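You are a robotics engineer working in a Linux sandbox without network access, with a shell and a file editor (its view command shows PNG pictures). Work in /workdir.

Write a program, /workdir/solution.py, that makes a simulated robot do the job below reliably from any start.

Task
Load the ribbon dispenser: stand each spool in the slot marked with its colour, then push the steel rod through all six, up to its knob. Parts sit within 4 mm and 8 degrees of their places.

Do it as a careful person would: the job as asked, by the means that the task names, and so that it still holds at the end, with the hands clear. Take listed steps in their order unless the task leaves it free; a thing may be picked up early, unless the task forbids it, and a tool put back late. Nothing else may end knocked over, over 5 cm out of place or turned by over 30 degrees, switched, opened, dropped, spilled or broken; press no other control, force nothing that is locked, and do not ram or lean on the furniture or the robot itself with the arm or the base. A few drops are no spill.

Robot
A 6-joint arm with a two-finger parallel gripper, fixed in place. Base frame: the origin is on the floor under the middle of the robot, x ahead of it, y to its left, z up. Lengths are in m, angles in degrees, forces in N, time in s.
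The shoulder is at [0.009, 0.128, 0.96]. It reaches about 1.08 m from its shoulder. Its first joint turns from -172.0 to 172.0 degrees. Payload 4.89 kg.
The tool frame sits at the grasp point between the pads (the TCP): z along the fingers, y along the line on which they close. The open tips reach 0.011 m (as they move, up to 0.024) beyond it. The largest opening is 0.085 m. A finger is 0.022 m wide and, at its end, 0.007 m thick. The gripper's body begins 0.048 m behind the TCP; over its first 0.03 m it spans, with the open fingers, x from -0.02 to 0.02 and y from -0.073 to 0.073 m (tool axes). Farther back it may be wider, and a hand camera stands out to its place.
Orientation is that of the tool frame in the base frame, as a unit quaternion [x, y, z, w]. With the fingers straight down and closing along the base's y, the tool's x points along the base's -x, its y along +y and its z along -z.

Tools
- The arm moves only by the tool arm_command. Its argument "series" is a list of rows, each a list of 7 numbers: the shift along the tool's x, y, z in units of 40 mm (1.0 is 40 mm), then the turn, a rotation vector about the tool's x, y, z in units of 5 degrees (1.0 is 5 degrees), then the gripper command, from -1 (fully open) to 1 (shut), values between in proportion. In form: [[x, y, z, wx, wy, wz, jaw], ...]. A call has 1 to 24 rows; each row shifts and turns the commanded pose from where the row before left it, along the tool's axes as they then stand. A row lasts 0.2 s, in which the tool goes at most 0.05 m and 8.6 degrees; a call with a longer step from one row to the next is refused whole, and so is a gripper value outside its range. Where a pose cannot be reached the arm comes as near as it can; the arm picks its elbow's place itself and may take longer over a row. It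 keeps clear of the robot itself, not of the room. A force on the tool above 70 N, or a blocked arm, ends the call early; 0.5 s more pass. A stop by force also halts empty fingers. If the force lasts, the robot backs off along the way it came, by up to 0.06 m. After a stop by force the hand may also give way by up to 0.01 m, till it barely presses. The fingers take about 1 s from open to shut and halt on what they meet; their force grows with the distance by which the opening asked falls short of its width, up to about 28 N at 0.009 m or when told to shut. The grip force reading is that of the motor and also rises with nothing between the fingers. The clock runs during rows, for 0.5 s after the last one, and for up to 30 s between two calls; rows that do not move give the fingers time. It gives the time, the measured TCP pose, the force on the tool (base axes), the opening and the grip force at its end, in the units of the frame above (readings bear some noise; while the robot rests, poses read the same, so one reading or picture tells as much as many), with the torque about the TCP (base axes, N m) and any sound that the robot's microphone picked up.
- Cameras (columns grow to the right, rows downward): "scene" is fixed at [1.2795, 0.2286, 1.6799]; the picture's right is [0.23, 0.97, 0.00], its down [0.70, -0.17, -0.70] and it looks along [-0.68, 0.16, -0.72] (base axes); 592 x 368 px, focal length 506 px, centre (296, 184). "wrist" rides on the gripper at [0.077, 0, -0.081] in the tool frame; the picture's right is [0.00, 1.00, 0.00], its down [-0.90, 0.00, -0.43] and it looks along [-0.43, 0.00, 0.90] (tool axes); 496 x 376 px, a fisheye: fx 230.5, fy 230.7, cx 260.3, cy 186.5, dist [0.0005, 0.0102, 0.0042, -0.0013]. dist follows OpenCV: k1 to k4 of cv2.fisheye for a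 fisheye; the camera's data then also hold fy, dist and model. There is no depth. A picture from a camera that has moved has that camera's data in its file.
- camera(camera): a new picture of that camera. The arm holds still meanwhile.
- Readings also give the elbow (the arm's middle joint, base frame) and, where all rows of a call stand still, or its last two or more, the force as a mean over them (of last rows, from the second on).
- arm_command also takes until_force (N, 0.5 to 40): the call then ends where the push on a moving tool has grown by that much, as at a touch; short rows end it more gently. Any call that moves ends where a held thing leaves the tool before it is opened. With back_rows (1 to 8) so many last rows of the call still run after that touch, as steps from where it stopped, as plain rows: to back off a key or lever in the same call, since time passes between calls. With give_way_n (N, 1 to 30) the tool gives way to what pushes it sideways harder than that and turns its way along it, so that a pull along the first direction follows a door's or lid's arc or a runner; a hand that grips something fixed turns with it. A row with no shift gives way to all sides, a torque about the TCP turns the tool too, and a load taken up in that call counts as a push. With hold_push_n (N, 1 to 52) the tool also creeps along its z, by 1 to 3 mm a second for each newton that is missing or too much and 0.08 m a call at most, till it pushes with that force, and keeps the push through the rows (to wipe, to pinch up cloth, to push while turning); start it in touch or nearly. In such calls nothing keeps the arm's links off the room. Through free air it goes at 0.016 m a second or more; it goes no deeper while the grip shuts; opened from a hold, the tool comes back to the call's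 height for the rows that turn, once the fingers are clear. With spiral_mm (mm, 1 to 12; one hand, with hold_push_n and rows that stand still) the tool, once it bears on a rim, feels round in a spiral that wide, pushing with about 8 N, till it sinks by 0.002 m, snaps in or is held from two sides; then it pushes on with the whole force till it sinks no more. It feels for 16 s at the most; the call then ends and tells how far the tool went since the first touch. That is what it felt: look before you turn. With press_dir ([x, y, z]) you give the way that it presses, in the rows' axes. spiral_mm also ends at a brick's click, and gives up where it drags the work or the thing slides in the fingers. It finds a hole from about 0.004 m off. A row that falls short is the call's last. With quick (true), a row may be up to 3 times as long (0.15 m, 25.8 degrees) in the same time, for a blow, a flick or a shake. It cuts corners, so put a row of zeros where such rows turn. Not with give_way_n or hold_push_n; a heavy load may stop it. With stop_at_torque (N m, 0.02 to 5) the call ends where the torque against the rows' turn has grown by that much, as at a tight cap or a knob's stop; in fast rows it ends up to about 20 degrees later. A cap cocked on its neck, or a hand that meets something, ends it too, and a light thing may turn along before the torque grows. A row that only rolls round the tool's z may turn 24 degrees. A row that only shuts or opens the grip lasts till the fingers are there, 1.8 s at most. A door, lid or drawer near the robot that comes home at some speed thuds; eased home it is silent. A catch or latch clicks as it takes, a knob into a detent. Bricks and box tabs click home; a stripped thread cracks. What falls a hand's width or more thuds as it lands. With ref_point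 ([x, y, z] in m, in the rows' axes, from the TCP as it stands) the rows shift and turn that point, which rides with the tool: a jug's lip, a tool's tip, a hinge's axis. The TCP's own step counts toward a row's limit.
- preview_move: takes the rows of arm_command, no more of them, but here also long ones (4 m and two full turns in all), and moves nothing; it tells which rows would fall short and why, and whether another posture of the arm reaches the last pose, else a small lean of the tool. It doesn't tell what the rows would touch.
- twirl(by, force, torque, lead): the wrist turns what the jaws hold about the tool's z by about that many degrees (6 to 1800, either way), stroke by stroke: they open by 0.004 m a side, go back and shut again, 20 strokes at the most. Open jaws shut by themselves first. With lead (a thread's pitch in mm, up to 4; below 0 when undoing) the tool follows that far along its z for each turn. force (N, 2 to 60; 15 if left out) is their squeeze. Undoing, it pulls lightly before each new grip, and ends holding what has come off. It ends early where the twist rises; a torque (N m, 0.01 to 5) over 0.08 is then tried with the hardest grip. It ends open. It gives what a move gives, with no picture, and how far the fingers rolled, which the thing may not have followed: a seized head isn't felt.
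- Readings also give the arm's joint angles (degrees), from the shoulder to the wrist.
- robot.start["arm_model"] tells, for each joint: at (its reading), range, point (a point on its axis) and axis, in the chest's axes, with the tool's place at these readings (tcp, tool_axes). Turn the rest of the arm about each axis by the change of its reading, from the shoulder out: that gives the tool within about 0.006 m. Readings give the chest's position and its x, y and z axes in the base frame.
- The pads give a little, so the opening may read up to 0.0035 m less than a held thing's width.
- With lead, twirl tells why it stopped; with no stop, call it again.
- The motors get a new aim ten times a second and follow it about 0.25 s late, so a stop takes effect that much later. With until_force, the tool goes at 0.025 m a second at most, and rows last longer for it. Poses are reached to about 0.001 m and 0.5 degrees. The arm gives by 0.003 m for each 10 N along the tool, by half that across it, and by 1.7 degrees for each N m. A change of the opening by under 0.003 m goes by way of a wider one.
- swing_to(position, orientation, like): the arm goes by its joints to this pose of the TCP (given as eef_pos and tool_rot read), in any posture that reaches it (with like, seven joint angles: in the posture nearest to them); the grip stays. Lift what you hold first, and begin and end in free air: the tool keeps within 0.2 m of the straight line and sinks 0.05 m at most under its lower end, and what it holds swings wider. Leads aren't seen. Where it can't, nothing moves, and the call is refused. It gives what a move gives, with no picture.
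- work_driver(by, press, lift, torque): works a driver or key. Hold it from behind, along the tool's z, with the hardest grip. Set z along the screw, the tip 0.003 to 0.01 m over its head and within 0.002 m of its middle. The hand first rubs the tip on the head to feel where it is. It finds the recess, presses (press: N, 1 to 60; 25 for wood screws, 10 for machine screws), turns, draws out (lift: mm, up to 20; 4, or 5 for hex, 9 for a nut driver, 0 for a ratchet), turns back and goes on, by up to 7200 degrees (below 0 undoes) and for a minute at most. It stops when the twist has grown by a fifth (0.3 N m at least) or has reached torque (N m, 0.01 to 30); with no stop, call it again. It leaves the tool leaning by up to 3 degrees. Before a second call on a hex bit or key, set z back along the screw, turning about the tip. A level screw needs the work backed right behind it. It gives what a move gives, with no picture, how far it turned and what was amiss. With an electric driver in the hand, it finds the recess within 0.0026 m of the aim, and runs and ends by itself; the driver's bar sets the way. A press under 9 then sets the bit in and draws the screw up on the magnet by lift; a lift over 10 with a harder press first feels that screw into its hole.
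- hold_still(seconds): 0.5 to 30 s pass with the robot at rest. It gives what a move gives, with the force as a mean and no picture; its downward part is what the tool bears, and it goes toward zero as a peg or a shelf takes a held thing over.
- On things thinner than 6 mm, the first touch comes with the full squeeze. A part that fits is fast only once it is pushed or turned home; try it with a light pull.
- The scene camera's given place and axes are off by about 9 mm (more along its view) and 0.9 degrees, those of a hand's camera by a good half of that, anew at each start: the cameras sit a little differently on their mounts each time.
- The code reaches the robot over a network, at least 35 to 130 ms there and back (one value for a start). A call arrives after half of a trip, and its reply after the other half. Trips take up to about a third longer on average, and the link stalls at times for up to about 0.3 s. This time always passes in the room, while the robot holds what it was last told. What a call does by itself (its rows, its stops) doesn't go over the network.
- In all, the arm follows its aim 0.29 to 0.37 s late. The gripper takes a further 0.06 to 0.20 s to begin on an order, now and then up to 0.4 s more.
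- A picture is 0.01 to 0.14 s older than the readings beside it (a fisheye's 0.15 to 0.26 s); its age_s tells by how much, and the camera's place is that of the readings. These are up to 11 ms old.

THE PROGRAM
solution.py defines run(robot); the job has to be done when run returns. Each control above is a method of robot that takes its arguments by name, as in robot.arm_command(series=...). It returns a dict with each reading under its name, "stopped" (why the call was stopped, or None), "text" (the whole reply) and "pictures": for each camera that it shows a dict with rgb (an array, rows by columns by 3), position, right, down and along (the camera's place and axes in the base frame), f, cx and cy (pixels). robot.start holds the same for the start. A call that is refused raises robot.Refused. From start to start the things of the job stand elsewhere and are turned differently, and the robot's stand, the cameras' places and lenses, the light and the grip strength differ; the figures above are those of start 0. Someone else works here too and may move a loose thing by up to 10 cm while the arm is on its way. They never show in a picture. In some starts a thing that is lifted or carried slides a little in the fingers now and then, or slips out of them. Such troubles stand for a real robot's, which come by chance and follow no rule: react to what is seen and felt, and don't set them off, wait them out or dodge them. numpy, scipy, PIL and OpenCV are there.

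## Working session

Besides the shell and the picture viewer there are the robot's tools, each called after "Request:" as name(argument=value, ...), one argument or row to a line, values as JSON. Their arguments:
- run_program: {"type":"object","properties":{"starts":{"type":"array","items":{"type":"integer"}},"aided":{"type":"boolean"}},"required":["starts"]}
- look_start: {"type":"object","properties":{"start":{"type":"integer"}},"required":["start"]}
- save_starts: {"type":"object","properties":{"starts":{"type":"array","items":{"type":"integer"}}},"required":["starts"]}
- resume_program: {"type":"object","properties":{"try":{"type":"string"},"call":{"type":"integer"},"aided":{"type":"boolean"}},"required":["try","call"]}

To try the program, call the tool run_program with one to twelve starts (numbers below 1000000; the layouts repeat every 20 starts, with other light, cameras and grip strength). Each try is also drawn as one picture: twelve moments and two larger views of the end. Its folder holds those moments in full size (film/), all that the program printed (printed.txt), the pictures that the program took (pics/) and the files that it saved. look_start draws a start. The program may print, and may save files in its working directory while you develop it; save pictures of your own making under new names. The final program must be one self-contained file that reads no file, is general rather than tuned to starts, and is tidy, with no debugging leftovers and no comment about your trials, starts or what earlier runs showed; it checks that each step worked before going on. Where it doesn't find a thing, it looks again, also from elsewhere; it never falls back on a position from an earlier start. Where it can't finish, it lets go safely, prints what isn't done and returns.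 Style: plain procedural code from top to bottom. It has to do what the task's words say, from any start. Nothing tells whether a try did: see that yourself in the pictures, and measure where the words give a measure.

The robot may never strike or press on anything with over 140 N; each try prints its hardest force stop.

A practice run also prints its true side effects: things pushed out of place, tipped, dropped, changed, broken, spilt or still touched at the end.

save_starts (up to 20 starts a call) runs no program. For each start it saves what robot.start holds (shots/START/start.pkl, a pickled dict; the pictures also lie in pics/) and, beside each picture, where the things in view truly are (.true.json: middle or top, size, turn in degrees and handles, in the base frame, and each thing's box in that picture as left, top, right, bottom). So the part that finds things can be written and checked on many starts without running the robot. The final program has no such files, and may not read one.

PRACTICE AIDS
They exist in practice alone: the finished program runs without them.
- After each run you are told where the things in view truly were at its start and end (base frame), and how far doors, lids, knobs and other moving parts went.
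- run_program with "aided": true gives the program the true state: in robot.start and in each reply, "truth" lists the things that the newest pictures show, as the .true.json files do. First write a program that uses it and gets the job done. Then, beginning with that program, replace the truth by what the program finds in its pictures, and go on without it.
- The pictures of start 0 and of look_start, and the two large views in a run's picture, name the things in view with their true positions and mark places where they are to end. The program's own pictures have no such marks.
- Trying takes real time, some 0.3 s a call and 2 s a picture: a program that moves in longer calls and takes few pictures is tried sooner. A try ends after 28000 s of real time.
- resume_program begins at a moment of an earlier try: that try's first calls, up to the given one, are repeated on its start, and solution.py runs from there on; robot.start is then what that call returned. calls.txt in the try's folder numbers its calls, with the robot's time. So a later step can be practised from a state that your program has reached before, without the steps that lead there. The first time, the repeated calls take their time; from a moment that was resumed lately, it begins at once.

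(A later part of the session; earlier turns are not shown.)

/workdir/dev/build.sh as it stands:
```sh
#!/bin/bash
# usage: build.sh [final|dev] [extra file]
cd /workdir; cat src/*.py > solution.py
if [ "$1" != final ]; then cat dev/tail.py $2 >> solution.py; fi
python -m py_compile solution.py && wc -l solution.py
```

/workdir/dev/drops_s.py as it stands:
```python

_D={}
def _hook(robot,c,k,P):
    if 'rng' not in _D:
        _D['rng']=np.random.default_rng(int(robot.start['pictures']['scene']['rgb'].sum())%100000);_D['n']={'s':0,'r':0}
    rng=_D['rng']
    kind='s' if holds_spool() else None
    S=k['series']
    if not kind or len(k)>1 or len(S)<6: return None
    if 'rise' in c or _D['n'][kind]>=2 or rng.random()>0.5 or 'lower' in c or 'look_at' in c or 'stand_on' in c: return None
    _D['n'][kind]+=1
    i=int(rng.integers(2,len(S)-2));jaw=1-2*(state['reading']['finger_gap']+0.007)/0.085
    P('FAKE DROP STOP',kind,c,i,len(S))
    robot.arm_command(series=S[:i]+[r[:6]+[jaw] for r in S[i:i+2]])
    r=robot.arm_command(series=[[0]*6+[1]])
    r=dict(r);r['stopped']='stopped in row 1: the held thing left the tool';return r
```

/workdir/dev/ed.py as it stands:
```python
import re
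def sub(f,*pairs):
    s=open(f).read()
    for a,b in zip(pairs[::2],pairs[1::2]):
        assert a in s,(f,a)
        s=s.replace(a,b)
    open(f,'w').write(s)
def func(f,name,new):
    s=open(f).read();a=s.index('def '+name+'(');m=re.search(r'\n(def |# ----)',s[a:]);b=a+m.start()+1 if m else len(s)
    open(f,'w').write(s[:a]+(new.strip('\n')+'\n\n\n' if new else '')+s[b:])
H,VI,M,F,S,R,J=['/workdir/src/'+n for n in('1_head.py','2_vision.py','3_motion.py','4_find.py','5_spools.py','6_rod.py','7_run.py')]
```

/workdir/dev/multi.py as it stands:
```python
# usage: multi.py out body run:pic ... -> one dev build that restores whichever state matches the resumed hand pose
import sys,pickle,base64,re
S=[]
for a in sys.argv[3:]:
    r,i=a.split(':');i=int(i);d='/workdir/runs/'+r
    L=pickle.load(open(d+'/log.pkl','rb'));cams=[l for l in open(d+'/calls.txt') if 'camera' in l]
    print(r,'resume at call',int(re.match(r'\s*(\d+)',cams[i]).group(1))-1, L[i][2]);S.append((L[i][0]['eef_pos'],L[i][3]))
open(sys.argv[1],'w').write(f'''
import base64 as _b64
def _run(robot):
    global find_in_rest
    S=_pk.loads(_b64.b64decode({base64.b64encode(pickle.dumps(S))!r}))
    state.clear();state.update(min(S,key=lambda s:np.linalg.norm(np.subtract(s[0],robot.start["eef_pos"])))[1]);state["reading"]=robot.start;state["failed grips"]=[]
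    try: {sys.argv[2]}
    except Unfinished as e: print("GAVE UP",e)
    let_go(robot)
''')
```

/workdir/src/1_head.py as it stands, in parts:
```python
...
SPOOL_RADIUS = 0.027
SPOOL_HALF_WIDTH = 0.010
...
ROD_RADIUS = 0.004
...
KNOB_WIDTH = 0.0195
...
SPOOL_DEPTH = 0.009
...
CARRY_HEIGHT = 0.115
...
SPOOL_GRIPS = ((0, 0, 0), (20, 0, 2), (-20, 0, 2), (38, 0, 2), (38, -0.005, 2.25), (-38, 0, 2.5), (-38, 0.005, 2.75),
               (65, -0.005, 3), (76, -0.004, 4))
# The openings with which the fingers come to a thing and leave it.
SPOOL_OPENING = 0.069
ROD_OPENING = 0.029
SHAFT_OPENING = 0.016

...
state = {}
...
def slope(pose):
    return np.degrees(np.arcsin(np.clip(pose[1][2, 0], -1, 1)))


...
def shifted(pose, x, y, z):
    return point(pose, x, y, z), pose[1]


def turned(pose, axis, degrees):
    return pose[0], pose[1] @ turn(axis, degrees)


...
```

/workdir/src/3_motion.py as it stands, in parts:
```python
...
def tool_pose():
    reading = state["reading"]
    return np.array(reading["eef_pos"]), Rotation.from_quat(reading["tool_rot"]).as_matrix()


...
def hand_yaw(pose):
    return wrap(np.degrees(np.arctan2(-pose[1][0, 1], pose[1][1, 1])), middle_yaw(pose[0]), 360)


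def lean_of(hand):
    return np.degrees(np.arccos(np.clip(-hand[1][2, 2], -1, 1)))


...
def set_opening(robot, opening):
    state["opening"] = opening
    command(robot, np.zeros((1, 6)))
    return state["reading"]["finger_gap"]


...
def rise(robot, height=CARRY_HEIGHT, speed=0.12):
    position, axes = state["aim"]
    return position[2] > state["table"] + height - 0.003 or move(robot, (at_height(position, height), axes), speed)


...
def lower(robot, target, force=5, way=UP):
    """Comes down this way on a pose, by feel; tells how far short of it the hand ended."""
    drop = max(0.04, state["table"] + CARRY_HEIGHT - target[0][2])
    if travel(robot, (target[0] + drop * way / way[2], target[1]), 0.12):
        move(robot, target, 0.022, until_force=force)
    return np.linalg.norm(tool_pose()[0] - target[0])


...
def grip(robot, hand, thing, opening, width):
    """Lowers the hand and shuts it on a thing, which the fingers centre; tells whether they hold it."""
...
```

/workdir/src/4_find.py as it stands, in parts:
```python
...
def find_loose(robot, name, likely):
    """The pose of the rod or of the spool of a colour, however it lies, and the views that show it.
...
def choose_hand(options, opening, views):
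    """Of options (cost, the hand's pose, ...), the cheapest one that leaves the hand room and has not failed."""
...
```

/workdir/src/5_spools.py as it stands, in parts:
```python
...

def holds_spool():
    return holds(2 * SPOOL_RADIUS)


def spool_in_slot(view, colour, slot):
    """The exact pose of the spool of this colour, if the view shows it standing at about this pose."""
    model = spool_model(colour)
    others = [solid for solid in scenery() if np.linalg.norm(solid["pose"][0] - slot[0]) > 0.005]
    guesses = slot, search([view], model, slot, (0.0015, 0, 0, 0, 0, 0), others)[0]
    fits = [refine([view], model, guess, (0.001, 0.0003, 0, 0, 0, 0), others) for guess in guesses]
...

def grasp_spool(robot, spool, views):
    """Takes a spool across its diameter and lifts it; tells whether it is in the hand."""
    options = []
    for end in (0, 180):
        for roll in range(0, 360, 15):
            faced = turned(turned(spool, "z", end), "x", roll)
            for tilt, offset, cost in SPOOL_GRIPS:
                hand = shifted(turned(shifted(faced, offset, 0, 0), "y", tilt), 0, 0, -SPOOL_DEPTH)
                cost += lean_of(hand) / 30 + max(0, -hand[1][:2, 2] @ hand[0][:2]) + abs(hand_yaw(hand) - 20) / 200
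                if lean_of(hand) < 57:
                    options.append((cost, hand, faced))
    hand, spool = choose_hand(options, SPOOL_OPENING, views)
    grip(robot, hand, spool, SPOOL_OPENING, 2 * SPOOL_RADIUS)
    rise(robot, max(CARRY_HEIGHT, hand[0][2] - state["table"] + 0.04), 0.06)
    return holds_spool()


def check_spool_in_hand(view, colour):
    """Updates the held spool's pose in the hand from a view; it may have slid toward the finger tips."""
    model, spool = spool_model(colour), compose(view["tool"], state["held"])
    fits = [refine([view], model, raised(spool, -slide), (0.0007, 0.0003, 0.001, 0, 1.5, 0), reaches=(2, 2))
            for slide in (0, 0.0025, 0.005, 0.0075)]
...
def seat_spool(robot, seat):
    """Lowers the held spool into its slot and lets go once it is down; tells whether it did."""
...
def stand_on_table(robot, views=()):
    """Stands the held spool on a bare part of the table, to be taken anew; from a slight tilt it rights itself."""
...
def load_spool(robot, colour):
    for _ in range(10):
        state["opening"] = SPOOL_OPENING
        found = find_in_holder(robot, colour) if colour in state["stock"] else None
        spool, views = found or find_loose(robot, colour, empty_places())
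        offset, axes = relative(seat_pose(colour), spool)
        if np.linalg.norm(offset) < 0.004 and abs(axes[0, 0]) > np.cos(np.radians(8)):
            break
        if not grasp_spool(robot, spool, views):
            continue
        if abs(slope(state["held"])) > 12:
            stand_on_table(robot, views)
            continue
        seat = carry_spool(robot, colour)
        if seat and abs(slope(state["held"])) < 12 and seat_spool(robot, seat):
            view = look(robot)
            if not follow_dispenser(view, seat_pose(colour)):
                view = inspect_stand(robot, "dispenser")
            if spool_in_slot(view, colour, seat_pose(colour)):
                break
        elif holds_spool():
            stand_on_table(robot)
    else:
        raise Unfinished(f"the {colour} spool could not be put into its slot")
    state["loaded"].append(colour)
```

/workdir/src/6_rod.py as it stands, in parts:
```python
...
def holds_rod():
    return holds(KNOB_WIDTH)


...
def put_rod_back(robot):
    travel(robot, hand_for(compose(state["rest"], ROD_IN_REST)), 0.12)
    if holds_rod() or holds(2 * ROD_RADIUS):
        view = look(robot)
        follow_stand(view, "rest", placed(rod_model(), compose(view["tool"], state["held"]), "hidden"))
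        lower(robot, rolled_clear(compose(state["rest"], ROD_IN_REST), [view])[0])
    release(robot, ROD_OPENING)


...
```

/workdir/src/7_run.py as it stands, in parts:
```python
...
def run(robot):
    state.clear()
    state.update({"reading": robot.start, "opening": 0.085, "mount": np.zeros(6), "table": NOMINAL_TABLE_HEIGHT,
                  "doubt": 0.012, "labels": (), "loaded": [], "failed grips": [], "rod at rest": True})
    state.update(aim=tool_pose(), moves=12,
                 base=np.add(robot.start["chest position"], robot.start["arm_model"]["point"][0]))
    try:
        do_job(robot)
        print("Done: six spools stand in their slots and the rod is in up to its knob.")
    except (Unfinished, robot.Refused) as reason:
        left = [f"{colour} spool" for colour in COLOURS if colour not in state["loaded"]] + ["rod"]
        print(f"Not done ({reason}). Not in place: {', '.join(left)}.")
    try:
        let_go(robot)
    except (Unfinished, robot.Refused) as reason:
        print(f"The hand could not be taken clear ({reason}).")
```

View /workdir/runs/050_start503/film.png

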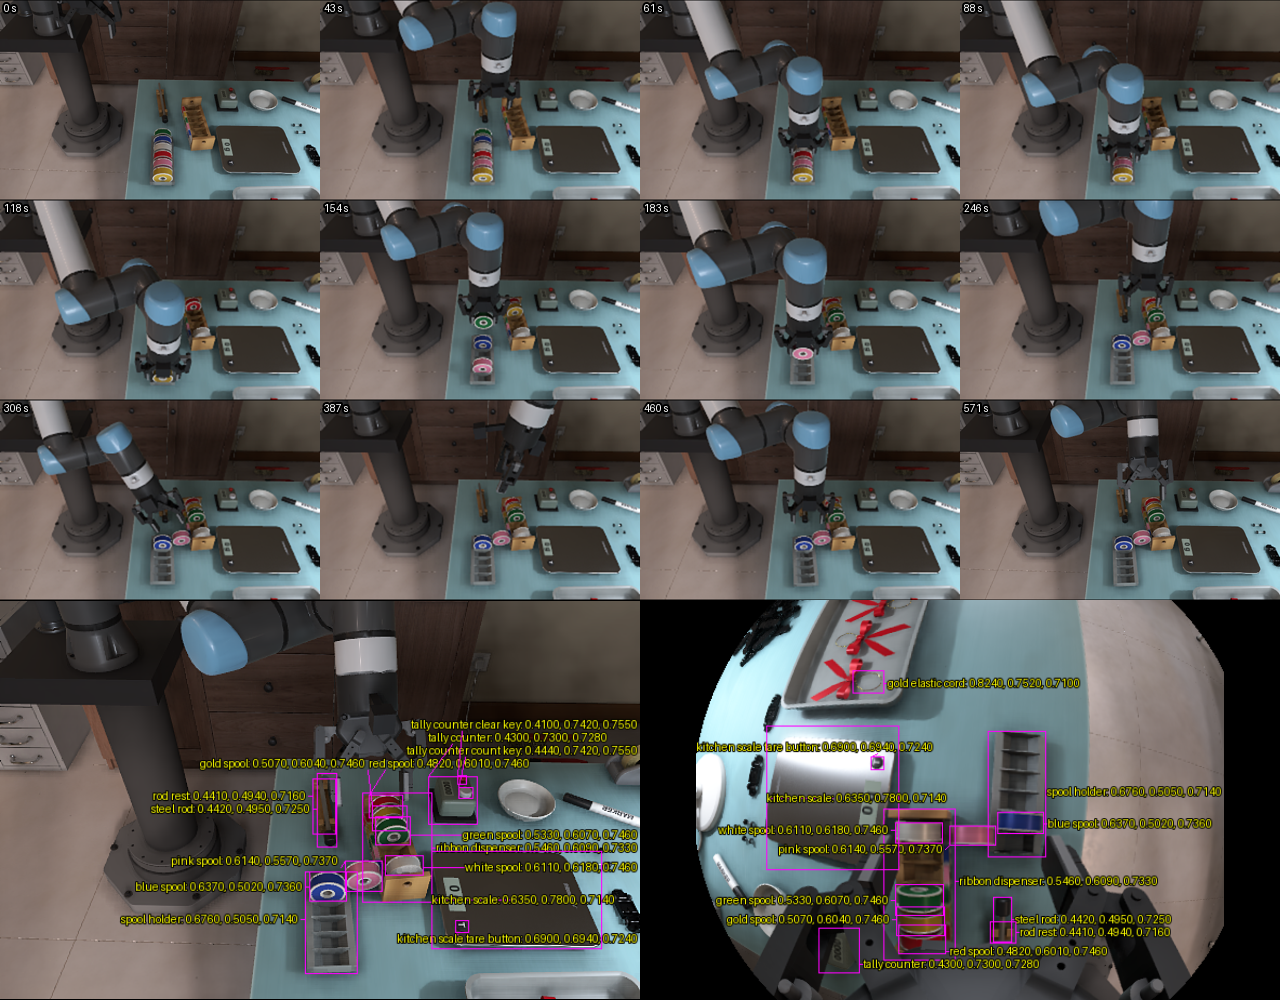

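```bash
cd /workdir; python - <<'E'
exec(open('dev/ed.py').read())
func(M,'holds','''
def holds(*widths):
    """Whether the fingers were shut on a thing of one of these widths and still have it."""
    return (state["opening"] == 0 and state["width"] in widths
            and abs(state["reading"]["finger_gap"] - state["width"]) < 0.004)
''')
sub(M,'''    state["opening"] = opening
    if lower(robot, hand, 5''','''    state.update(opening=opening, width=width)
    if lower(robot, hand, 5''')
sub(R,'holds_rod() or holds(2 * ROD_RADIUS)','holds(KNOB_WIDTH, 2 * ROD_RADIUS)')
sub(J,'''    state.update(aim=tool_pose(), moves=12,
''','''    state.update(aim=tool_pose(), moves=12, width=None,
''')
func(S,'holds_spool','''
def holds_spool():
    return holds(2 * SPOOL_RADIUS, 2 * SPOOL_HALF_WIDTH)


def held_squarely():
    """Whether the spool sits in the hand as it must to go into a slot."""
    return abs(state["held"][1][0, 0]) > np.cos(np.radians(12))
''')
func(S,'grasp_spool','''
def grasp_spool(robot, spool, views):
    """Lifts a spool by its rim, or by its faces where the rim lay too tight; tells whether it is in the hand."""
    misses = sum(np.linalg.norm(failed[0] - spool[0]) < 0.02 for failed in state["failed grips"])
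    grips, twist, width, opening = SPOOL_GRIPS, 0, 2 * SPOOL_RADIUS, SPOOL_OPENING
    if misses % 2 and abs(slope(spool)) < 40:
        grips, twist, width, opening = SPOOL_GRIPS[:1], 90, 2 * SPOOL_HALF_WIDTH, FACE_OPENING
    options = []
    for end in (0, 180):
        for roll in range(0, 360, 15):
            faced = turned(turned(spool, "z", end), "x", roll)
            for tilt, offset, cost in grips:
                hand = shifted(turned(turned(shifted(faced, offset, 0, 0), "y", tilt), "z", twist), 0, 0, -SPOOL_DEPTH)
                cost += lean_of(hand) / 30 + max(0, -hand[1][:2, 2] @ hand[0][:2]) + abs(hand_yaw(hand) - 20) / 200
                if lean_of(hand) < 57:
                    options.append((cost, hand, faced))
    hand, spool = choose_hand(options, opening, views)
    grip(robot, hand, spool, opening, width)
    rise(robot, max(CARRY_HEIGHT, hand[0][2] - state["table"] + 0.04), 0.06)
    return holds_spool()
''')
sub(S,'if abs(slope(state["held"])) > 12:','if not held_squarely():','if seat and abs(slope(state["held"])) < 12 and','if seat and held_squarely() and')
sub(H,'SPOOL_OPENING = 0.069\n','SPOOL_OPENING = 0.069\nFACE_OPENING = 0.033\n')
E
grep -n 'PIC' runs/050_start503/out.txt | awk -F: '$1>176' | head -2; grep -n 'left the' runs/050_start506/out.txt | cut -c1-200
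python dev/multi.py /tmp/x.py "load_spool(robot,'pink')" 050_start503:$(grep -n 'PIC' runs/050_start503/out.txt | awk -F: '$1>176' | head -1 | awk '{print $2}'); dev/build.sh dev /tmp/x.py; cat src/*.py | awk 'length>120'
```

```text
179:PIC 22 look<look_at<overviews
193:PIC 23 look<look_at<find_loose
61:t70.4 move<travel<carry_spool n12 [510.2 601.6 818.7] err[ 6.6 -2.7 -1.5] F[-0.09, -0.14, 0.06] gap0.1 STOP stopped in row 1: the held thing left the tool
147:t256.5 move<travel<carry_spool n18 [664.9 545.5 821.4] err[161.4 -58.8   1.2] F[-0.03, -0.12, -0.04] gap0.2 STOP stopped in row 1: the held thing left the tool
416:t615.0 move<travel<look_at n9 [596.  585.6 819. ] err[-0.9  0.  -1.2] F[-0.46, 0.94, 0.17] gap0.4 STOP stopped in row 9: the held thing left the tool; the commanded pose is 
050_start503 resume at call 79 look<look_at<overviews
1447 solution.py
```

Request:
resume_program(
  try="050_start503",
  call=79,
  aided=true,
)

```text
start 503: the program ran to its end; ended at 344 s after 46 calls; force stops 0; side effects: none; picture: runs/051_start503/film.png
truly, at the start (base frame, m): ribbon dispenser middle [0.546, 0.608, 0.733], turned 7.0 degrees; red spool middle [0.686, 0.499, 0.736], turned -90.0 degrees; gold spool middle [0.738, 0.499, 0.736], turned -90.0 degrees; green spool middle [0.608, 0.499, 0.736], turned -90.0 degrees; pink spool middle [0.712, 0.499, 0.736], turned -90.0 degrees; blue spool middle [0.634, 0.499, 0.736], turned -90.0 degrees; white spool middle [0.66, 0.499, 0.736], turned -90.0 degrees; steel rod middle [0.442, 0.495, 0.725], turned -83.0 degrees; rod rest middle [0.441, 0.494, 0.716], turned 7.0 degrees; spool holder middle [0.673, 0.498, 0.714], turned 0.0 degrees
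truly, at the end (base frame, m): ribbon dispenser middle [0.546, 0.608, 0.733], turned 7.0 degrees; red spool middle [0.482, 0.601, 0.746], turned -83.0 degrees; gold spool middle [0.507, 0.604, 0.746], turned -83.0 degrees; green spool middle [0.533, 0.607, 0.746], turned -83.0 degrees; pink spool middle [0.559, 0.61, 0.746], turned -83.0 degrees; blue spool middle [0.633, 0.497, 0.736], turned 90.0 degrees; white spool middle [0.61, 0.617, 0.746], turned -84.0 degrees; steel rod middle [0.442, 0.495, 0.725], turned -83.0 degrees; tally counter count key middle [0.444, 0.742, 0.755], slid to -0.0 (shut 0.0, open 0.005); kitchen scale tare button middle [0.69, 0.694, 0.724], slid to -0.0 (shut 0.0, open 0.002); tally counter clear key middle [0.41, 0.742, 0.755], slid to -0.0 (shut 0.0, open 0.005); tally counter middle [0.43, 0.73, 0.728], turned 180.0 degrees; spool holder middle [0.672, 0.498, 0.714], turned 1.0 degrees; rod rest middle [0.441, 0.494, 0.716], turned 7.0 degrees; kitchen scale middle [0.635, 0.78, 0.714], turned 0.0 degrees; small dish middle [0.43, 0.86, 0.718], turned 180.0 degrees
truly, parts that move: tally counter count key slides from 0 (shut) to 5 (open) mm: -0 at the start, -0 to -0 on the way, -0 at the end; tally counter clear key slides from 0 (shut) to 5 (open) mm: -0 at the start, -0 to -0 on the way, -0 at the end; kitchen scale tare button slides from 0 (shut) to 2 (open) mm: -0 at the start, -0 to -0 on the way, -0 at the end
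```

```bash
cd /workdir; cat > dev/rec.sh <<'E'
cd /workdir; grep -n "FAKE\|TRUE $2\| grip()\|find_loose(\|choose_hand(\|STOP\|set_opening<grip\|stand_on_table(\|seat_spool(\|load_spool(" runs/$1*/out.txt | awk -F: -v a=${3:-0} -v b=${4:-99999} '$1>=a && $1<=b' | sed 's/STOP stopped in/STOP/; s/: the force on the tool changed.*//; s/  */ /g; s/move<//; s/\[[a-z_<]*\] ->//' | cut -c1-140
E
bash dev/rec.sh 051 pink; echo; bash dev/rec.sh 050_start506 blue 330 470 | head -40
```

```text
7: TRUE pink spool [0.612, 0.556, 0.733] 165.0 95 tool [-64.6 -18.2 238.9]
30: find_loose(pink)  (<[611.5 555.6 733.3] 6.6 -5.6>, ({}, {}, {})) 15.2s 
31: choose_hand()  (<[612.4 555.6 742.3] -173.4 5.6>, <[611.5 555.6 733.3] -173.4 5.6>) 0.4s 
33:t220.8 lower<grip n20 [612.9 555.6 779.1] err[ 0.5 -0. 36.8] F[-0.4, -0.4, 2.4] gap70.0 STOP row 12
36: grip()  False 0.0s <[1.5 0. 8.7] 0.1 0.0>
57: find_loose(pink)  (<[611.3 555.6 733.2] 7.5 -6.1>, ({}, {}, {})) 15.6s 
58: choose_hand()  (<[612.3 555.7 742.1] -82.4 0.2>, <[611.3 555.6 733.2] 7.5 -6.1>) 0.0s 
61:t263.0 set_opening<grip<grasp_spool n1 [612.7 555.8 741.1] err F[0.03, -0.29, 0.46] gap20.2 
62: grip()  True 0.0s <[0. 0. 8.] -90.0 -0.1>
65: choose_hand()  (<[732.5 585.4 740. ] 90.0 0.0>) 0.0s 
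68:t278.8 lower<stand_on_table n21 [731.6 584.2 740.4] err[-0.9 -1.2 3.4] F[-0.1, 0.3, 1.0] gap20.2 STOP row 20
71: stand_on_table()  None 0.8s 
75: TRUE pink spool [0.732, 0.586, 0.732] -90.0 90 tool [-119. -51. 225.6]
90: find_loose(pink)  (<[731.7 585.6 732.3] 0.2 -0.5>, ({}, {}, {})) 16.0s 
91: choose_hand()  (<[731.7 585.6 741.3] -179.8 0.5>, <[731.7 585.6 732.3] -179.8 0.5>) 0.0s 
94:t322.3 set_opening<grip<grasp_spool n1 [731.2 584.8 740.8] err F[0.18, -0.07, 0.04] gap53.1 
95: grip()  True 0.0s <[-0.5 0. 8.5] 0.1 -0.1>
100: TRUE pink spool [0.559, 0.61, 0.81] -79.0 90 tool [-1.1 -0. 8.8]
108: seat_spool()  True 0.0s 
110: TRUE pink spool [0.559, 0.61, 0.746] -83.0 90 tool [-1.1 -0.4 75.1]
114: load_spool(pink)  None 50.0s 

330: load_spool(green)  None 2.5s 
336: choose_hand()  (<[706.5 584.4 745.2] -163.0 0.0>, <[706.5 584.4 736.2] -163.0 0.0>) 0.0s 
339:t535.2 set_opening<grip<grasp_spool n1 [706.3 585.2 745.2] err F[-0.09, 0.24, -0.23] gap53.6 
340: grip()  True 0.0s <[-0. -0. 9.] 0.1 0.2>
353: seat_spool()  True 0.0s 
359: load_spool(pink)  None 3.0s 
365: choose_hand()  (<[631.6 561.9 745.2] -163.0 0.0>, <[631.6 561.9 736.2] -163.0 0.0>) 0.0s 
368:t567.1 set_opening<grip<grasp_spool n1 [631.6 562.4 744.5] err F[0.09, -0.1, 0.19] gap53.5 
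369: grip()  True 0.0s <[ 0.2 -0. 8.3] 0.3 -0.1>
374: TRUE blue spool [0.478, 0.609, 0.812] -98.0 90 tool [-0.3 -0.3 8.1]
382: seat_spool()  True 0.0s 
384: TRUE blue spool [0.478, 0.609, 0.746] 79.0 90 tool [ 0.5 -1.8 73.3]
388: load_spool(blue)  None 2.9s 
409: choose_hand()  (<[509.9 509.9 739.2] 172.9 0.0>, <[509.9 509.9 725.2] -7.1 0.0>) 0.1s 
412:t609.4 set_opening<grip<grasp_rod n1 [508.9 510.1 739. ] err F[0.13, 0.03, -0.03] gap19.6 
413: grip()  True 0.0s <[-1. -0. 13.8] 179.8 -0.2>
416:t615.0 travel<look_at n9 [596. 585.6 819. ] err[-0.9 0. -1.2] F[-0.46, 0.94, 0.17] gap0.4 STOP row 9: the held thing left the tool; the 
442: find_loose(rod)  (<[573.8 520.1 716. ] -6.6 1.4>, ({}, {}, {})) 14.7s 
445: choose_hand()  (<[573.4 520.1 730.5] 173.4 -1.4>, <[573.8 520.1 716. ] -6.6 1.4>) 0.0s 
448:t653.8 set_opening<grip<grasp_rod n1 [573.2 519.6 730.8] err F[-0.13, 0.02, -0.09] gap19.3 
449: grip()  True 0.0s <[-0.2 0. 14.8] -179.7 -0.1>
458: choose_hand()  (<[687.4 566.7 792.1] 168.7 0.1>, <[687.6 566.6 777.2] -11.5 0.0>) 0.0s 
460:t667.1 feel_tip<enter_rod n24 [687.5 565.9 792.8] err[ 0.1 -0.8 15.7] F[0.5, -0.2, -0.9] gap19.3 STOP row 19
463: choose_hand()  (<[719.3 560.2 761.1] 168.7 0.4>, <[719.4 560.2 746.2] -11.5 0.0>) 0.0s 
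467:t679.9 try_hole<enter_rod n9 [697.6 564.6 762.4] err[-0.2 -0. -8.7] F[0.2, 1.8, 0.1] gap19.3 STOP row 3
```

```bash
cd /workdir; dev/build.sh dev dev/drops_s.py
```

```text
1454 solution.py
```

Request:
run_program(
  starts=[521,524,525,527,528,532,533,539],
  aided=true,
)

```text
start 521: the program ran to its end; ended at 412 s after 149 calls; force stops 0; side effects: none; picture: runs/052_start521/film.png
truly, at the start (base frame, m): ribbon dispenser middle [0.289, 0.565, 0.733], turned -175.0 degrees; red spool middle [0.512, 0.567, 0.736], turned -77.0 degrees; gold spool middle [0.563, 0.579, 0.736], turned -77.0 degrees; green spool middle [0.436, 0.55, 0.736], turned -77.0 degrees; pink spool middle [0.538, 0.573, 0.736], turned -77.0 degrees; blue spool middle [0.462, 0.556, 0.736], turned -77.0 degrees; white spool middle [0.487, 0.562, 0.736], turned -77.0 degrees; steel rod middle [0.292, 0.458, 0.725], turned -94.0 degrees; tally counter clear key middle [0.26, 0.742, 0.755], slid to -0.0 (shut 0.0, open 0.005); tally counter count key middle [0.294, 0.742, 0.755], slid to -0.0 (shut 0.0, open 0.005); tally counter middle [0.28, 0.73, 0.728], turned 180.0 degrees; rod rest middle [0.291, 0.458, 0.716], turned -4.0 degrees; small dish middle [0.28, 0.86, 0.718], turned 180.0 degrees; spool holder middle [0.5, 0.564, 0.714], turned 13.0 degrees
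truly, at the end (base frame, m): ribbon dispenser middle [0.291, 0.565, 0.733], turned -175.0 degrees; red spool middle [0.355, 0.57, 0.746], turned -85.0 degrees; gold spool middle [0.33, 0.569, 0.746], turned -85.0 degrees; green spool middle [0.303, 0.567, 0.746], turned -86.0 degrees; pink spool middle [0.278, 0.565, 0.746], turned -86.0 degrees; blue spool middle [0.252, 0.563, 0.746], turned -85.0 degrees; white spool middle [0.227, 0.561, 0.746], turned -85.0 degrees; steel rod middle [0.277, 0.564, 0.745], turned 99.0 degrees; tally counter clear key middle [0.26, 0.742, 0.755], slid to -0.0 (shut 0.0, open 0.005); tally counter count key middle [0.294, 0.742, 0.755], slid to -0.0 (shut 0.0, open 0.005); rod rest middle [0.291, 0.458, 0.716], turned -5.0 degrees; tally counter middle [0.28, 0.73, 0.728], turned 180.0 degrees; small dish middle [0.28, 0.86, 0.718], turned 180.0 degrees; spool holder middle [0.5, 0.565, 0.714], turned 12.0 degrees; kitchen scale middle [0.485, 0.78, 0.714], turned 0.0 degrees; kitchen scale tare button middle [0.54, 0.694, 0.724], slid to -0.0 (shut 0.0, open 0.002)
truly, parts that move: tally counter clear key slides from 0 (shut) to 5 (open) mm: -0 at the start, -0 to -0 on the way, -0 at the end; tally counter count key slides from 0 (shut) to 5 (open) mm: -0 at the start, -0 to -0 on the way, -0 at the end; kitchen scale tare button slides from 0 (shut) to 2 (open) mm: -0 at the start, -0 to -0 on the way, -0 at the end
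Done: six spools stand in their slots and the rod is in up to its knob.

start 524: the program ran to its end; ended at 561 s after 187 calls; force stops 0; side effects: none; picture: runs/052_start524/film.png
truly, at the start (base frame, m): ribbon dispenser middle [0.537, 0.525, 0.733], turned 2.0 degrees; red spool middle [0.713, 0.42, 0.736], turned -100.0 degrees; gold spool middle [0.765, 0.411, 0.736], turned -100.0 degrees; green spool middle [0.637, 0.434, 0.736], turned -100.0 degrees; pink spool middle [0.739, 0.415, 0.736], turned -100.0 degrees; blue spool middle [0.662, 0.429, 0.736], turned -100.0 degrees; white spool middle [0.688, 0.425, 0.736], turned -100.0 degrees; steel rod middle [0.45, 0.417, 0.725], turned -103.0 degrees; tally counter clear key middle [0.41, 0.692, 0.755], slid to -0.0 (shut 0.0, open 0.005); tally counter count key middle [0.444, 0.692, 0.755], slid to -0.0 (shut 0.0, open 0.005); tally counter middle [0.43, 0.68, 0.728], turned 180.0 degrees; rod rest middle [0.449, 0.417, 0.716], turned -13.0 degrees; small dish middle [0.43, 0.81, 0.718], turned 180.0 degrees
truly, at the end (base frame, m): ribbon dispenser middle [0.536, 0.525, 0.733], turned 2.0 degrees; red spool middle [0.472, 0.524, 0.746], turned -88.0 degrees; gold spool middle [0.498, 0.524, 0.746], turned 92.0 degrees; green spool middle [0.524, 0.525, 0.746], turned -88.0 degrees; pink spool middle [0.55, 0.526, 0.746], turned -88.0 degrees; blue spool middle [0.575, 0.527, 0.746], turned -88.0 degrees; white spool middle [0.602, 0.528, 0.746], turned -88.0 degrees; steel rod middle [0.55, 0.526, 0.745], turned -85.0 degrees; kitchen scale tare button middle [0.69, 0.644, 0.724], slid to -0.0 (shut 0.0, open 0.002); spool holder middle [0.701, 0.423, 0.714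], turned -10.0 degrees; kitchen scale middle [0.635, 0.73, 0.714], turned 0.0 degrees; rod rest middle [0.448, 0.416, 0.716], turned -14.0 degrees; tally counter middle [0.43, 0.68, 0.728], turned 180.0 degrees; gold elastic cord middle [0.824, 0.702, 0.71]; ribbon bow middle [0.827, 0.734, 0.713], turned 175.0 degrees; tied ribbon middle [0.829, 0.75, 0.713], its own corners [[0.821, 0.73, 0.716], [0.834, 0.743, 0.712], [0.873, 0.814, 0.709], [0.821, 0.73, 0.713]], 100% lying open
truly, parts that move: tally counter clear key slides from 0 (shut) to 5 (open) mm: -0 at the start, -0 to -0 on the way, -0 at the end; tally counter count key slides from 0 (shut) to 5 (open) mm: -0 at the start, -0 to -0 on the way, -0 at the end; kitchen scale tare button slides from 0 (shut) to 2 (open) mm: -0 at the start, -0 to -0 on the way, -0 at the end
Done: six spools stand in their slots and the rod is in up to its knob.

start 525: the program ran to its end; ended at 386 s after 139 calls; force stops 0; side effects: none; picture: runs/052_start525/film.png
truly, at the start (base frame, m): ribbon dispenser middle [0.305, 0.661, 0.733], turned 177.0 degrees; red spool middle [0.471, 0.531, 0.736], turned -95.0 degrees; gold spool middle [0.523, 0.527, 0.736], turned -95.0 degrees; green spool middle [0.394, 0.537, 0.736], turned -95.0 degrees; pink spool middle [0.497, 0.529, 0.736], turned -95.0 degrees; blue spool middle [0.42, 0.535, 0.736], turned -95.0 degrees; white spool middle [0.446, 0.533, 0.736], turned -95.0 degrees; steel rod middle [0.254, 0.58, 0.725], turned -95.0 degrees
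truly, at the end (base frame, m): ribbon dispenser middle [0.306, 0.661, 0.733], turned 176.0 degrees; red spool middle [0.37, 0.657, 0.746], turned 86.0 degrees; gold spool middle [0.345, 0.659, 0.746], turned -94.0 degrees; green spool middle [0.318, 0.661, 0.746], turned -94.0 degrees; pink spool middle [0.292, 0.663, 0.746], turned -94.0 degrees; blue spool middle [0.266, 0.664, 0.746], turned -93.0 degrees; white spool middle [0.242, 0.666, 0.746], turned -93.0 degrees; steel rod middle [0.292, 0.662, 0.745], turned 88.0 degrees; tally counter clear key middle [0.21, 0.792, 0.755], slid to -0.0 (shut 0.0, open 0.005); tally counter count key middle [0.244, 0.792, 0.755], slid to -0.0 (shut 0.0, open 0.005); tally counter middle [0.23, 0.78, 0.728], turned 180.0 degrees; rod rest middle [0.253, 0.579, 0.716], turned -5.0 degrees; small dish middle [0.23, 0.91, 0.718], turned 180.0 degrees; kitchen scale middle [0.435, 0.83, 0.714], turned 0.0 degrees; kitchen scale tare button middle [0.49, 0.744, 0.724], slid to -0.0 (shut 0.0, open 0.002); spool holder middle [0.459, 0.532, 0.714], turned -5.0 degrees
truly, parts that move: tally counter count key slides from 0 (shut) to 5 (open) mm: -0 at the start, -0 to -0 on the way, -0 at the end; tally counter clear key slides from 0 (shut) to 5 (open) mm: -0 at the start, -0 to -0 on the way, -0 at the end; kitchen scale tare button slides from 0 (shut) to 2 (open) mm: -0 at the start, -0 to -0 on the way, -0 at the end
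Done: six spools stand in their slots and the rod is in up to its knob.

start 527: the program ran to its end; ended at 441 s after 163 calls; force stops 0; side effects: none; picture: runs/052_start527/film.png
truly, at the start (base frame, m): ribbon dispenser middle [0.293, 0.598, 0.733], turned -1.0 degrees; red spool middle [0.508, 0.544, 0.736], turned -77.0 degrees; gold spool middle [0.559, 0.556, 0.736], turned -77.0 degrees; green spool middle [0.432, 0.527, 0.736], turned -77.0 degrees; pink spool middle [0.533, 0.55, 0.736], turned -77.0 degrees; blue spool middle [0.457, 0.533, 0.736], turned -77.0 degrees; white spool middle [0.483, 0.538, 0.736], turned -77.0 degrees; steel rod middle [0.288, 0.527, 0.725], turned -89.0 degrees; spool holder middle [0.495, 0.54, 0.714], turned 13.0 degrees
truly, at the end (base frame, m): ribbon dispenser middle [0.292, 0.598, 0.733], turned -1.0 degrees; red spool middle [0.226, 0.6, 0.746], turned -91.0 degrees; gold spool middle [0.253, 0.599, 0.746], turned -91.0 degrees; green spool middle [0.278, 0.598, 0.746], turned 89.0 degrees; pink spool middle [0.305, 0.598, 0.746], turned -91.0 degrees; blue spool middle [0.33, 0.597, 0.746], turned -92.0 degrees; white spool middle [0.356, 0.597, 0.746], turned -91.0 degrees; steel rod middle [0.305, 0.597, 0.745], turned -91.0 degrees; tally counter count key middle [0.294, 0.742, 0.755], slid to -0.0 (shut 0.0, open 0.005); spool holder middle [0.496, 0.542, 0.714], turned 13.0 degrees; tally counter clear key middle [0.26, 0.742, 0.755], slid to -0.0 (shut 0.0, open 0.005); rod rest middle [0.287, 0.526, 0.716], turned 1.0 degrees; tally counter middle [0.28, 0.73, 0.728], turned 180.0 degrees; kitchen scale middle [0.485, 0.78, 0.714], turned 0.0 degrees; small dish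 middle [0.28, 0.86, 0.718], turned 180.0 degrees; gold elastic cord middle [0.674, 0.752, 0.71]
truly, parts that move: tally counter count key slides from 0 (shut) to 5 (open) mm: -0 at the start, -0 to -0 on the way, -0 at the end; kitchen scale tare button slides from 0 (shut) to 2 (open) mm: -0 at the start, -0 to -0 on the way, -0 at the end; tally counter clear key slides from 0 (shut) to 5 (open) mm: -0 at the start, -0 to -0 on the way, -0 at the end
Done: six spools stand in their slots and the rod is in up to its knob.

start 528: the program ran to its end; ended at 574 s after 178 calls; force stops 0; side effects: none; picture: runs/052_start528/film.png
truly, at the start (base frame, m): ribbon dispenser middle [0.294, 0.516, 0.733], turned 11.0 degrees; red spool middle [0.536, 0.505, 0.736], turned -96.0 degrees; gold spool middle [0.587, 0.5, 0.736], turned -96.0 degrees; green spool middle [0.458, 0.514, 0.736], turned -96.0 degrees; pink spool middle [0.562, 0.503, 0.736], turned -96.0 degrees; blue spool middle [0.484, 0.511, 0.736], turned -96.0 degrees; white spool middle [0.51, 0.508, 0.736], turned -96.0 degrees; steel rod middle [0.276, 0.414, 0.725], turned -94.0 degrees; rod rest middle [0.275, 0.414, 0.716], turned -4.0 degrees; tally counter clear key middle [0.26, 0.692, 0.755], slid to -0.0 (shut 0.0, open 0.005); tally counter count key middle [0.294, 0.692, 0.755], slid to -0.0 (shut 0.0, open 0.005); tally counter middle [0.28, 0.68, 0.728], turned 180.0 degrees; spool holder middle [0.523, 0.506, 0.714], turned -6.0 degrees; kitchen scale tare button middle [0.54, 0.644, 0.724], slid to -0.0 (shut 0.0, open 0.002); small dish middle [0.28, 0.81, 0.718], turned 180.0 degrees
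truly, at the end (base frame, m): ribbon dispenser middle [0.292, 0.516, 0.733], turned 11.0 degrees; red spool middle [0.228, 0.505, 0.746], turned -79.0 degrees; gold spool middle [0.254, 0.509, 0.746], turned -79.0 degrees; green spool middle [0.28, 0.514, 0.746], turned -79.0 degrees; pink spool middle [0.304, 0.519, 0.746], turned 101.0 degrees; blue spool middle [0.33, 0.523, 0.746], turned 101.0 degrees; white spool middle [0.356, 0.528, 0.746], turned 101.0 degrees; steel rod middle [0.305, 0.519, 0.745], turned 100.0 degrees; tally counter count key middle [0.294, 0.692, 0.755], slid to -0.0 (shut 0.0, open 0.005); tally counter clear key middle [0.26, 0.692, 0.755], slid to -0.0 (shut 0.0, open 0.005); tally counter middle [0.28, 0.68, 0.728], turned 180.0 degrees; spool holder middle [0.523, 0.506, 0.714], turned -6.0 degrees; kitchen scale tare button middle [0.54, 0.644, 0.724], slid to -0.0 (shut 0.0, open 0.002); rod rest middle [0.274, 0.414, 0.716], turned -4.0 degrees; kitchen scale middle [0.485, 0.73, 0.714], turned 0.0 degrees; small dish middle [0.28, 0.81, 0.718], turned 180.0 degrees
truly, parts that move: tally counter clear key slides from 0 (shut) to 5 (open) mm: -0 at the start, -0 to -0 on the way, -0 at the end; tally counter count key slides from 0 (shut) to 5 (open) mm: -0 at the start, -0 to -0 on the way, -0 at the end; kitchen scale tare button slides from 0 (shut) to 2 (open) mm: -0 at the start, -0 to -0 on the way, -0 at the end
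Done: six spools stand in their slots and the rod is in up to its knob.

start 532: the program ran to its end; ended at 507 s after 176 calls; force stops 0; side effects: none; picture: runs/052_start532/film.png
truly, at the start (base frame, m): ribbon dispenser middle [0.383, 0.547, 0.733], turned -5.0 degrees; red spool middle [0.646, 0.49, 0.736], turned -90.0 degrees; gold spool middle [0.698, 0.489, 0.736], turned -90.0 degrees; green spool middle [0.568, 0.49, 0.736], turned -90.0 degrees; pink spool middle [0.672, 0.49, 0.736], turned -90.0 degrees; blue spool middle [0.594, 0.49, 0.736], turned -90.0 degrees; white spool middle [0.62, 0.49, 0.736], turned -90.0 degrees; steel rod middle [0.429, 0.456, 0.725], turned -87.0 degrees
truly, at the end (base frame, m): ribbon dispenser middle [0.382, 0.548, 0.733], turned -5.0 degrees; red spool middle [0.316, 0.554, 0.746], turned -95.0 degrees; gold spool middle [0.342, 0.55, 0.746], turned -95.0 degrees; green spool middle [0.369, 0.549, 0.746], turned -95.0 degrees; pink spool middle [0.396, 0.547, 0.746], turned -95.0 degrees; blue spool middle [0.421, 0.545, 0.746], turned -95.0 degrees; white spool middle [0.447, 0.543, 0.746], turned -95.0 degrees; steel rod middle [0.396, 0.547, 0.745], turned 78.0 degrees; rod rest middle [0.428, 0.454, 0.716], turned 2.0 degrees; tally counter count key middle [0.394, 0.742, 0.755], slid to -0.0 (shut 0.0, open 0.005); spool holder middle [0.632, 0.489, 0.714], turned 0.0 degrees; tally counter clear key middle [0.36, 0.742, 0.755], slid to -0.0 (shut 0.0, open 0.005); tally counter middle [0.38, 0.73, 0.728], turned 180.0 degrees; kitchen scale tare button middle [0.64, 0.694, 0.724], slid to -0.0 (shut 0.0, open 0.002); kitchen scale middle [0.585, 0.78, 0.714], turned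 0.0 degrees; small dish middle [0.38, 0.86, 0.718], turned 180.0 degrees
truly, parts that move: tally counter count key slides from 0 (shut) to 5 (open) mm: -0 at the start, -0 to -0 on the way, -0 at the end; tally counter clear key slides from 0 (shut) to 5 (open) mm: -0 at the start, -0 to -0 on the way, -0 at the end; kitchen scale tare button slides from 0 (shut) to 2 (open) mm: -0 at the start, -0 to -0 on the way, -0 at the end
Done: six spools stand in their slots and the rod is in up to its knob.

start 533: the program ran to its end; ended at 556 s after 164 calls; force stops 0; side effects: none; picture: runs/052_start533/film.png
truly, at the start (base frame, m): ribbon dispenser middle [0.402, 0.482, 0.733], turned 28.0 degrees; red spool middle [0.689, 0.449, 0.736], turned -91.0 degrees; gold spool middle [0.741, 0.448, 0.736], turned -91.0 degrees; green spool middle [0.611, 0.45, 0.736], turned -91.0 degrees; pink spool middle [0.715, 0.449, 0.736], turned -91.0 degrees; blue spool middle [0.637, 0.449, 0.736], turned -91.0 degrees; white spool middle [0.663, 0.449, 0.736], turned -91.0 degrees; steel rod middle [0.384, 0.359, 0.725], turned -98.0 degrees; rod rest middle [0.383, 0.358, 0.716], turned -8.0 degrees
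truly, at the end (base frame, m): ribbon dispenser middle [0.401, 0.481, 0.733], turned 28.0 degrees; red spool middle [0.344, 0.451, 0.746], turned -62.0 degrees; gold spool middle [0.367, 0.464, 0.746], turned -62.0 degrees; green spool middle [0.39, 0.476, 0.746], turned -62.0 degrees; pink spool middle [0.413, 0.488, 0.746], turned -62.0 degrees; blue spool middle [0.436, 0.5, 0.746], turned -62.0 degrees; white spool middle [0.459, 0.511, 0.746], turned -63.0 degrees; steel rod middle [0.413, 0.487, 0.745], turned -59.0 degrees; tally counter count key middle [0.394, 0.642, 0.755], slid to -0.0 (shut 0.0, open 0.005); tally counter clear key middle [0.36, 0.642, 0.755], slid to -0.0 (shut 0.0, open 0.005); tally counter middle [0.38, 0.63, 0.728], turned 180.0 degrees; kitchen scale tare button middle [0.64, 0.594, 0.724], slid to -0.0 (shut 0.0, open 0.002); kitchen scale middle [0.585, 0.68, 0.714], turned 0.0 degrees; rod rest middle [0.383, 0.358, 0.716], turned -8.0 degrees; spool holder middle [0.676, 0.449, 0.714], turned -1.0 degrees; small dish middle [0.38, 0.76, 0.718], turned 180.0 degrees
truly, parts that move: tally counter count key slides from 0 (shut) to 5 (open) mm: -0 at the start, -0 to -0 on the way, -0 at the end; tally counter clear key slides from 0 (shut) to 5 (open) mm: -0 at the start, -0 to -0 on the way, -0 at the end; kitchen scale tare button slides from 0 (shut) to 2 (open) mm: -0 at the start, -0 to -0 on the way, -0 at the end
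Done: six spools stand in their slots and the rod is in up to its knob.

start 539: the program ran to its end; ended at 481 s after 169 calls; force stops 0; side effects: none; picture: runs/052_start539/film.png
truly, at the start (base frame, m): ribbon dispenser middle [0.397, 0.584, 0.733], turned 179.0 degrees; red spool middle [0.636, 0.571, 0.736], turned -68.0 degrees; gold spool middle [0.684, 0.591, 0.736], turned -68.0 degrees; green spool middle [0.563, 0.542, 0.736], turned -68.0 degrees; pink spool middle [0.66, 0.581, 0.736], turned -68.0 degrees; blue spool middle [0.588, 0.552, 0.736], turned -68.0 degrees; white spool middle [0.612, 0.562, 0.736], turned -68.0 degrees; steel rod middle [0.397, 0.476, 0.725], turned -92.0 degrees
truly, at the end (base frame, m): ribbon dispenser middle [0.398, 0.584, 0.733], turned 179.0 degrees; red spool middle [0.462, 0.583, 0.746], turned 89.0 degrees; gold spool middle [0.437, 0.584, 0.746], turned -91.0 degrees; green spool middle [0.412, 0.583, 0.746], turned 89.0 degrees; pink spool middle [0.385, 0.585, 0.746], turned -91.0 degrees; blue spool middle [0.36, 0.585, 0.746], turned -91.0 degrees; white spool middle [0.334, 0.585, 0.746], turned -91.0 degrees; steel rod middle [0.384, 0.584, 0.745], turned 92.0 degrees; tally counter clear key middle [0.31, 0.742, 0.755], slid to -0.0 (shut 0.0, open 0.005); tally counter count key middle [0.344, 0.742, 0.755], slid to -0.0 (shut 0.0, open 0.005); tally counter middle [0.33, 0.73, 0.728], turned 180.0 degrees; rod rest middle [0.396, 0.475, 0.716], turned -2.0 degrees; small dish middle [0.33, 0.86, 0.718], turned 180.0 degrees; kitchen scale middle [0.535, 0.78, 0.714], turned 0.0 degrees; kitchen scale tare button middle [0.59, 0.694, 0.724], slid to -0.0 (shut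 0.0, open 0.002); spool holder middle [0.624, 0.565, 0.714], turned 23.0 degrees
truly, parts that move: kitchen scale tare button slides from 0 (shut) to 2 (open) mm: -0 at the start, -0 to -0 on the way, -0 at the end; tally counter count key slides from 0 (shut) to 5 (open) mm: -0 at the start, -0 to -0 on the way, -0 at the end; tally counter clear key slides from 0 (shut) to 5 (open) mm: -0 at the start, -0 to -0 on the way, -0 at the end
Done: six spools stand in their slots and the rod is in up to its knob.
```

```bash
cd /workdir; for d in runs/052_*; do echo "$d drops $(grep -c FAKE $d/out.txt) finds $(grep -c 'find_loose(' $d/out.txt) stands $(grep -c 'stand_on_table(' $d/out.txt) failedgrips $(grep -c ' grip().*False' $d/out.txt) real $(grep 'left the' $d/out.txt | grep -vc 'row 1: the held thing left the tool$')"; done
dev/build.sh final; awk 'length>120' solution.py | wc -l
cat > dev/lint.py <<'E'
import ast,re,builtins
s=open('/workdir/solution.py').read(); t=ast.parse(s)
names=[n.name for n in t.body if isinstance(n,(ast.FunctionDef,ast.ClassDef))]+[x.id for n in t.body if isinstance(n,ast.Assign) for x in n.targets if isinstance(x,ast.Name)]
used=[n.id for n in ast.walk(t) if isinstance(n,ast.Name) and isinstance(n.ctx,ast.Load)]
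print('unused:',[n for n in names if n not in used])
for f in t.body:
    if isinstance(f,ast.FunctionDef):
        st={n.id for n in ast.walk(f) if isinstance(n,ast.Name) and isinstance(n.ctx,ast.Store)}|{a.arg for a in ast.walk(f) if isinstance(a,ast.arg)}|{n.name for n in ast.walk(f) if isinstance(n,(ast.FunctionDef,ast.ExceptHandler)) and n is not f and n.name}
        ld={n.id for n in ast.walk(f) if isinstance(n,ast.Name) and isinstance(n.ctx,ast.Load)}
        if st-ld-{'_'}: print(f.name,'unused locals',st-ld-{'_'})
        und=ld-st-set(names)-set(dir(builtins))-{'cv2','np','least_squares','linear_sum_assignment','Rotation'}
        if und: print(f.name,'undefined',und)
print(re.findall(r'open\(|truth|pickle|imwrite|sleep|_hook',s))
E
python dev/lint.py; cp solution.py dev/final_v4.py
```

```text
runs/052_start521 drops 2 finds 2 stands 0 failedgrips 0 real 0
runs/052_start524 drops 2 finds 4 stands 2 failedgrips 0 real 0
runs/052_start525 drops 2 finds 2 stands 0 failedgrips 0 real 0
runs/052_start527 drops 2 finds 3 stands 1 failedgrips 0 real 0
runs/052_start528 drops 2 finds 4 stands 1 failedgrips 0 real 1
runs/052_start532 drops 2 finds 4 stands 1 failedgrips 1 real 0
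runs/052_start533 drops 2 finds 2 stands 0 failedgrips 0 real 1
runs/052_start539 drops 2 finds 3 stands 1 failedgrips 0 real 0
1382 solution.py
0
unused: ['run']
[]
```

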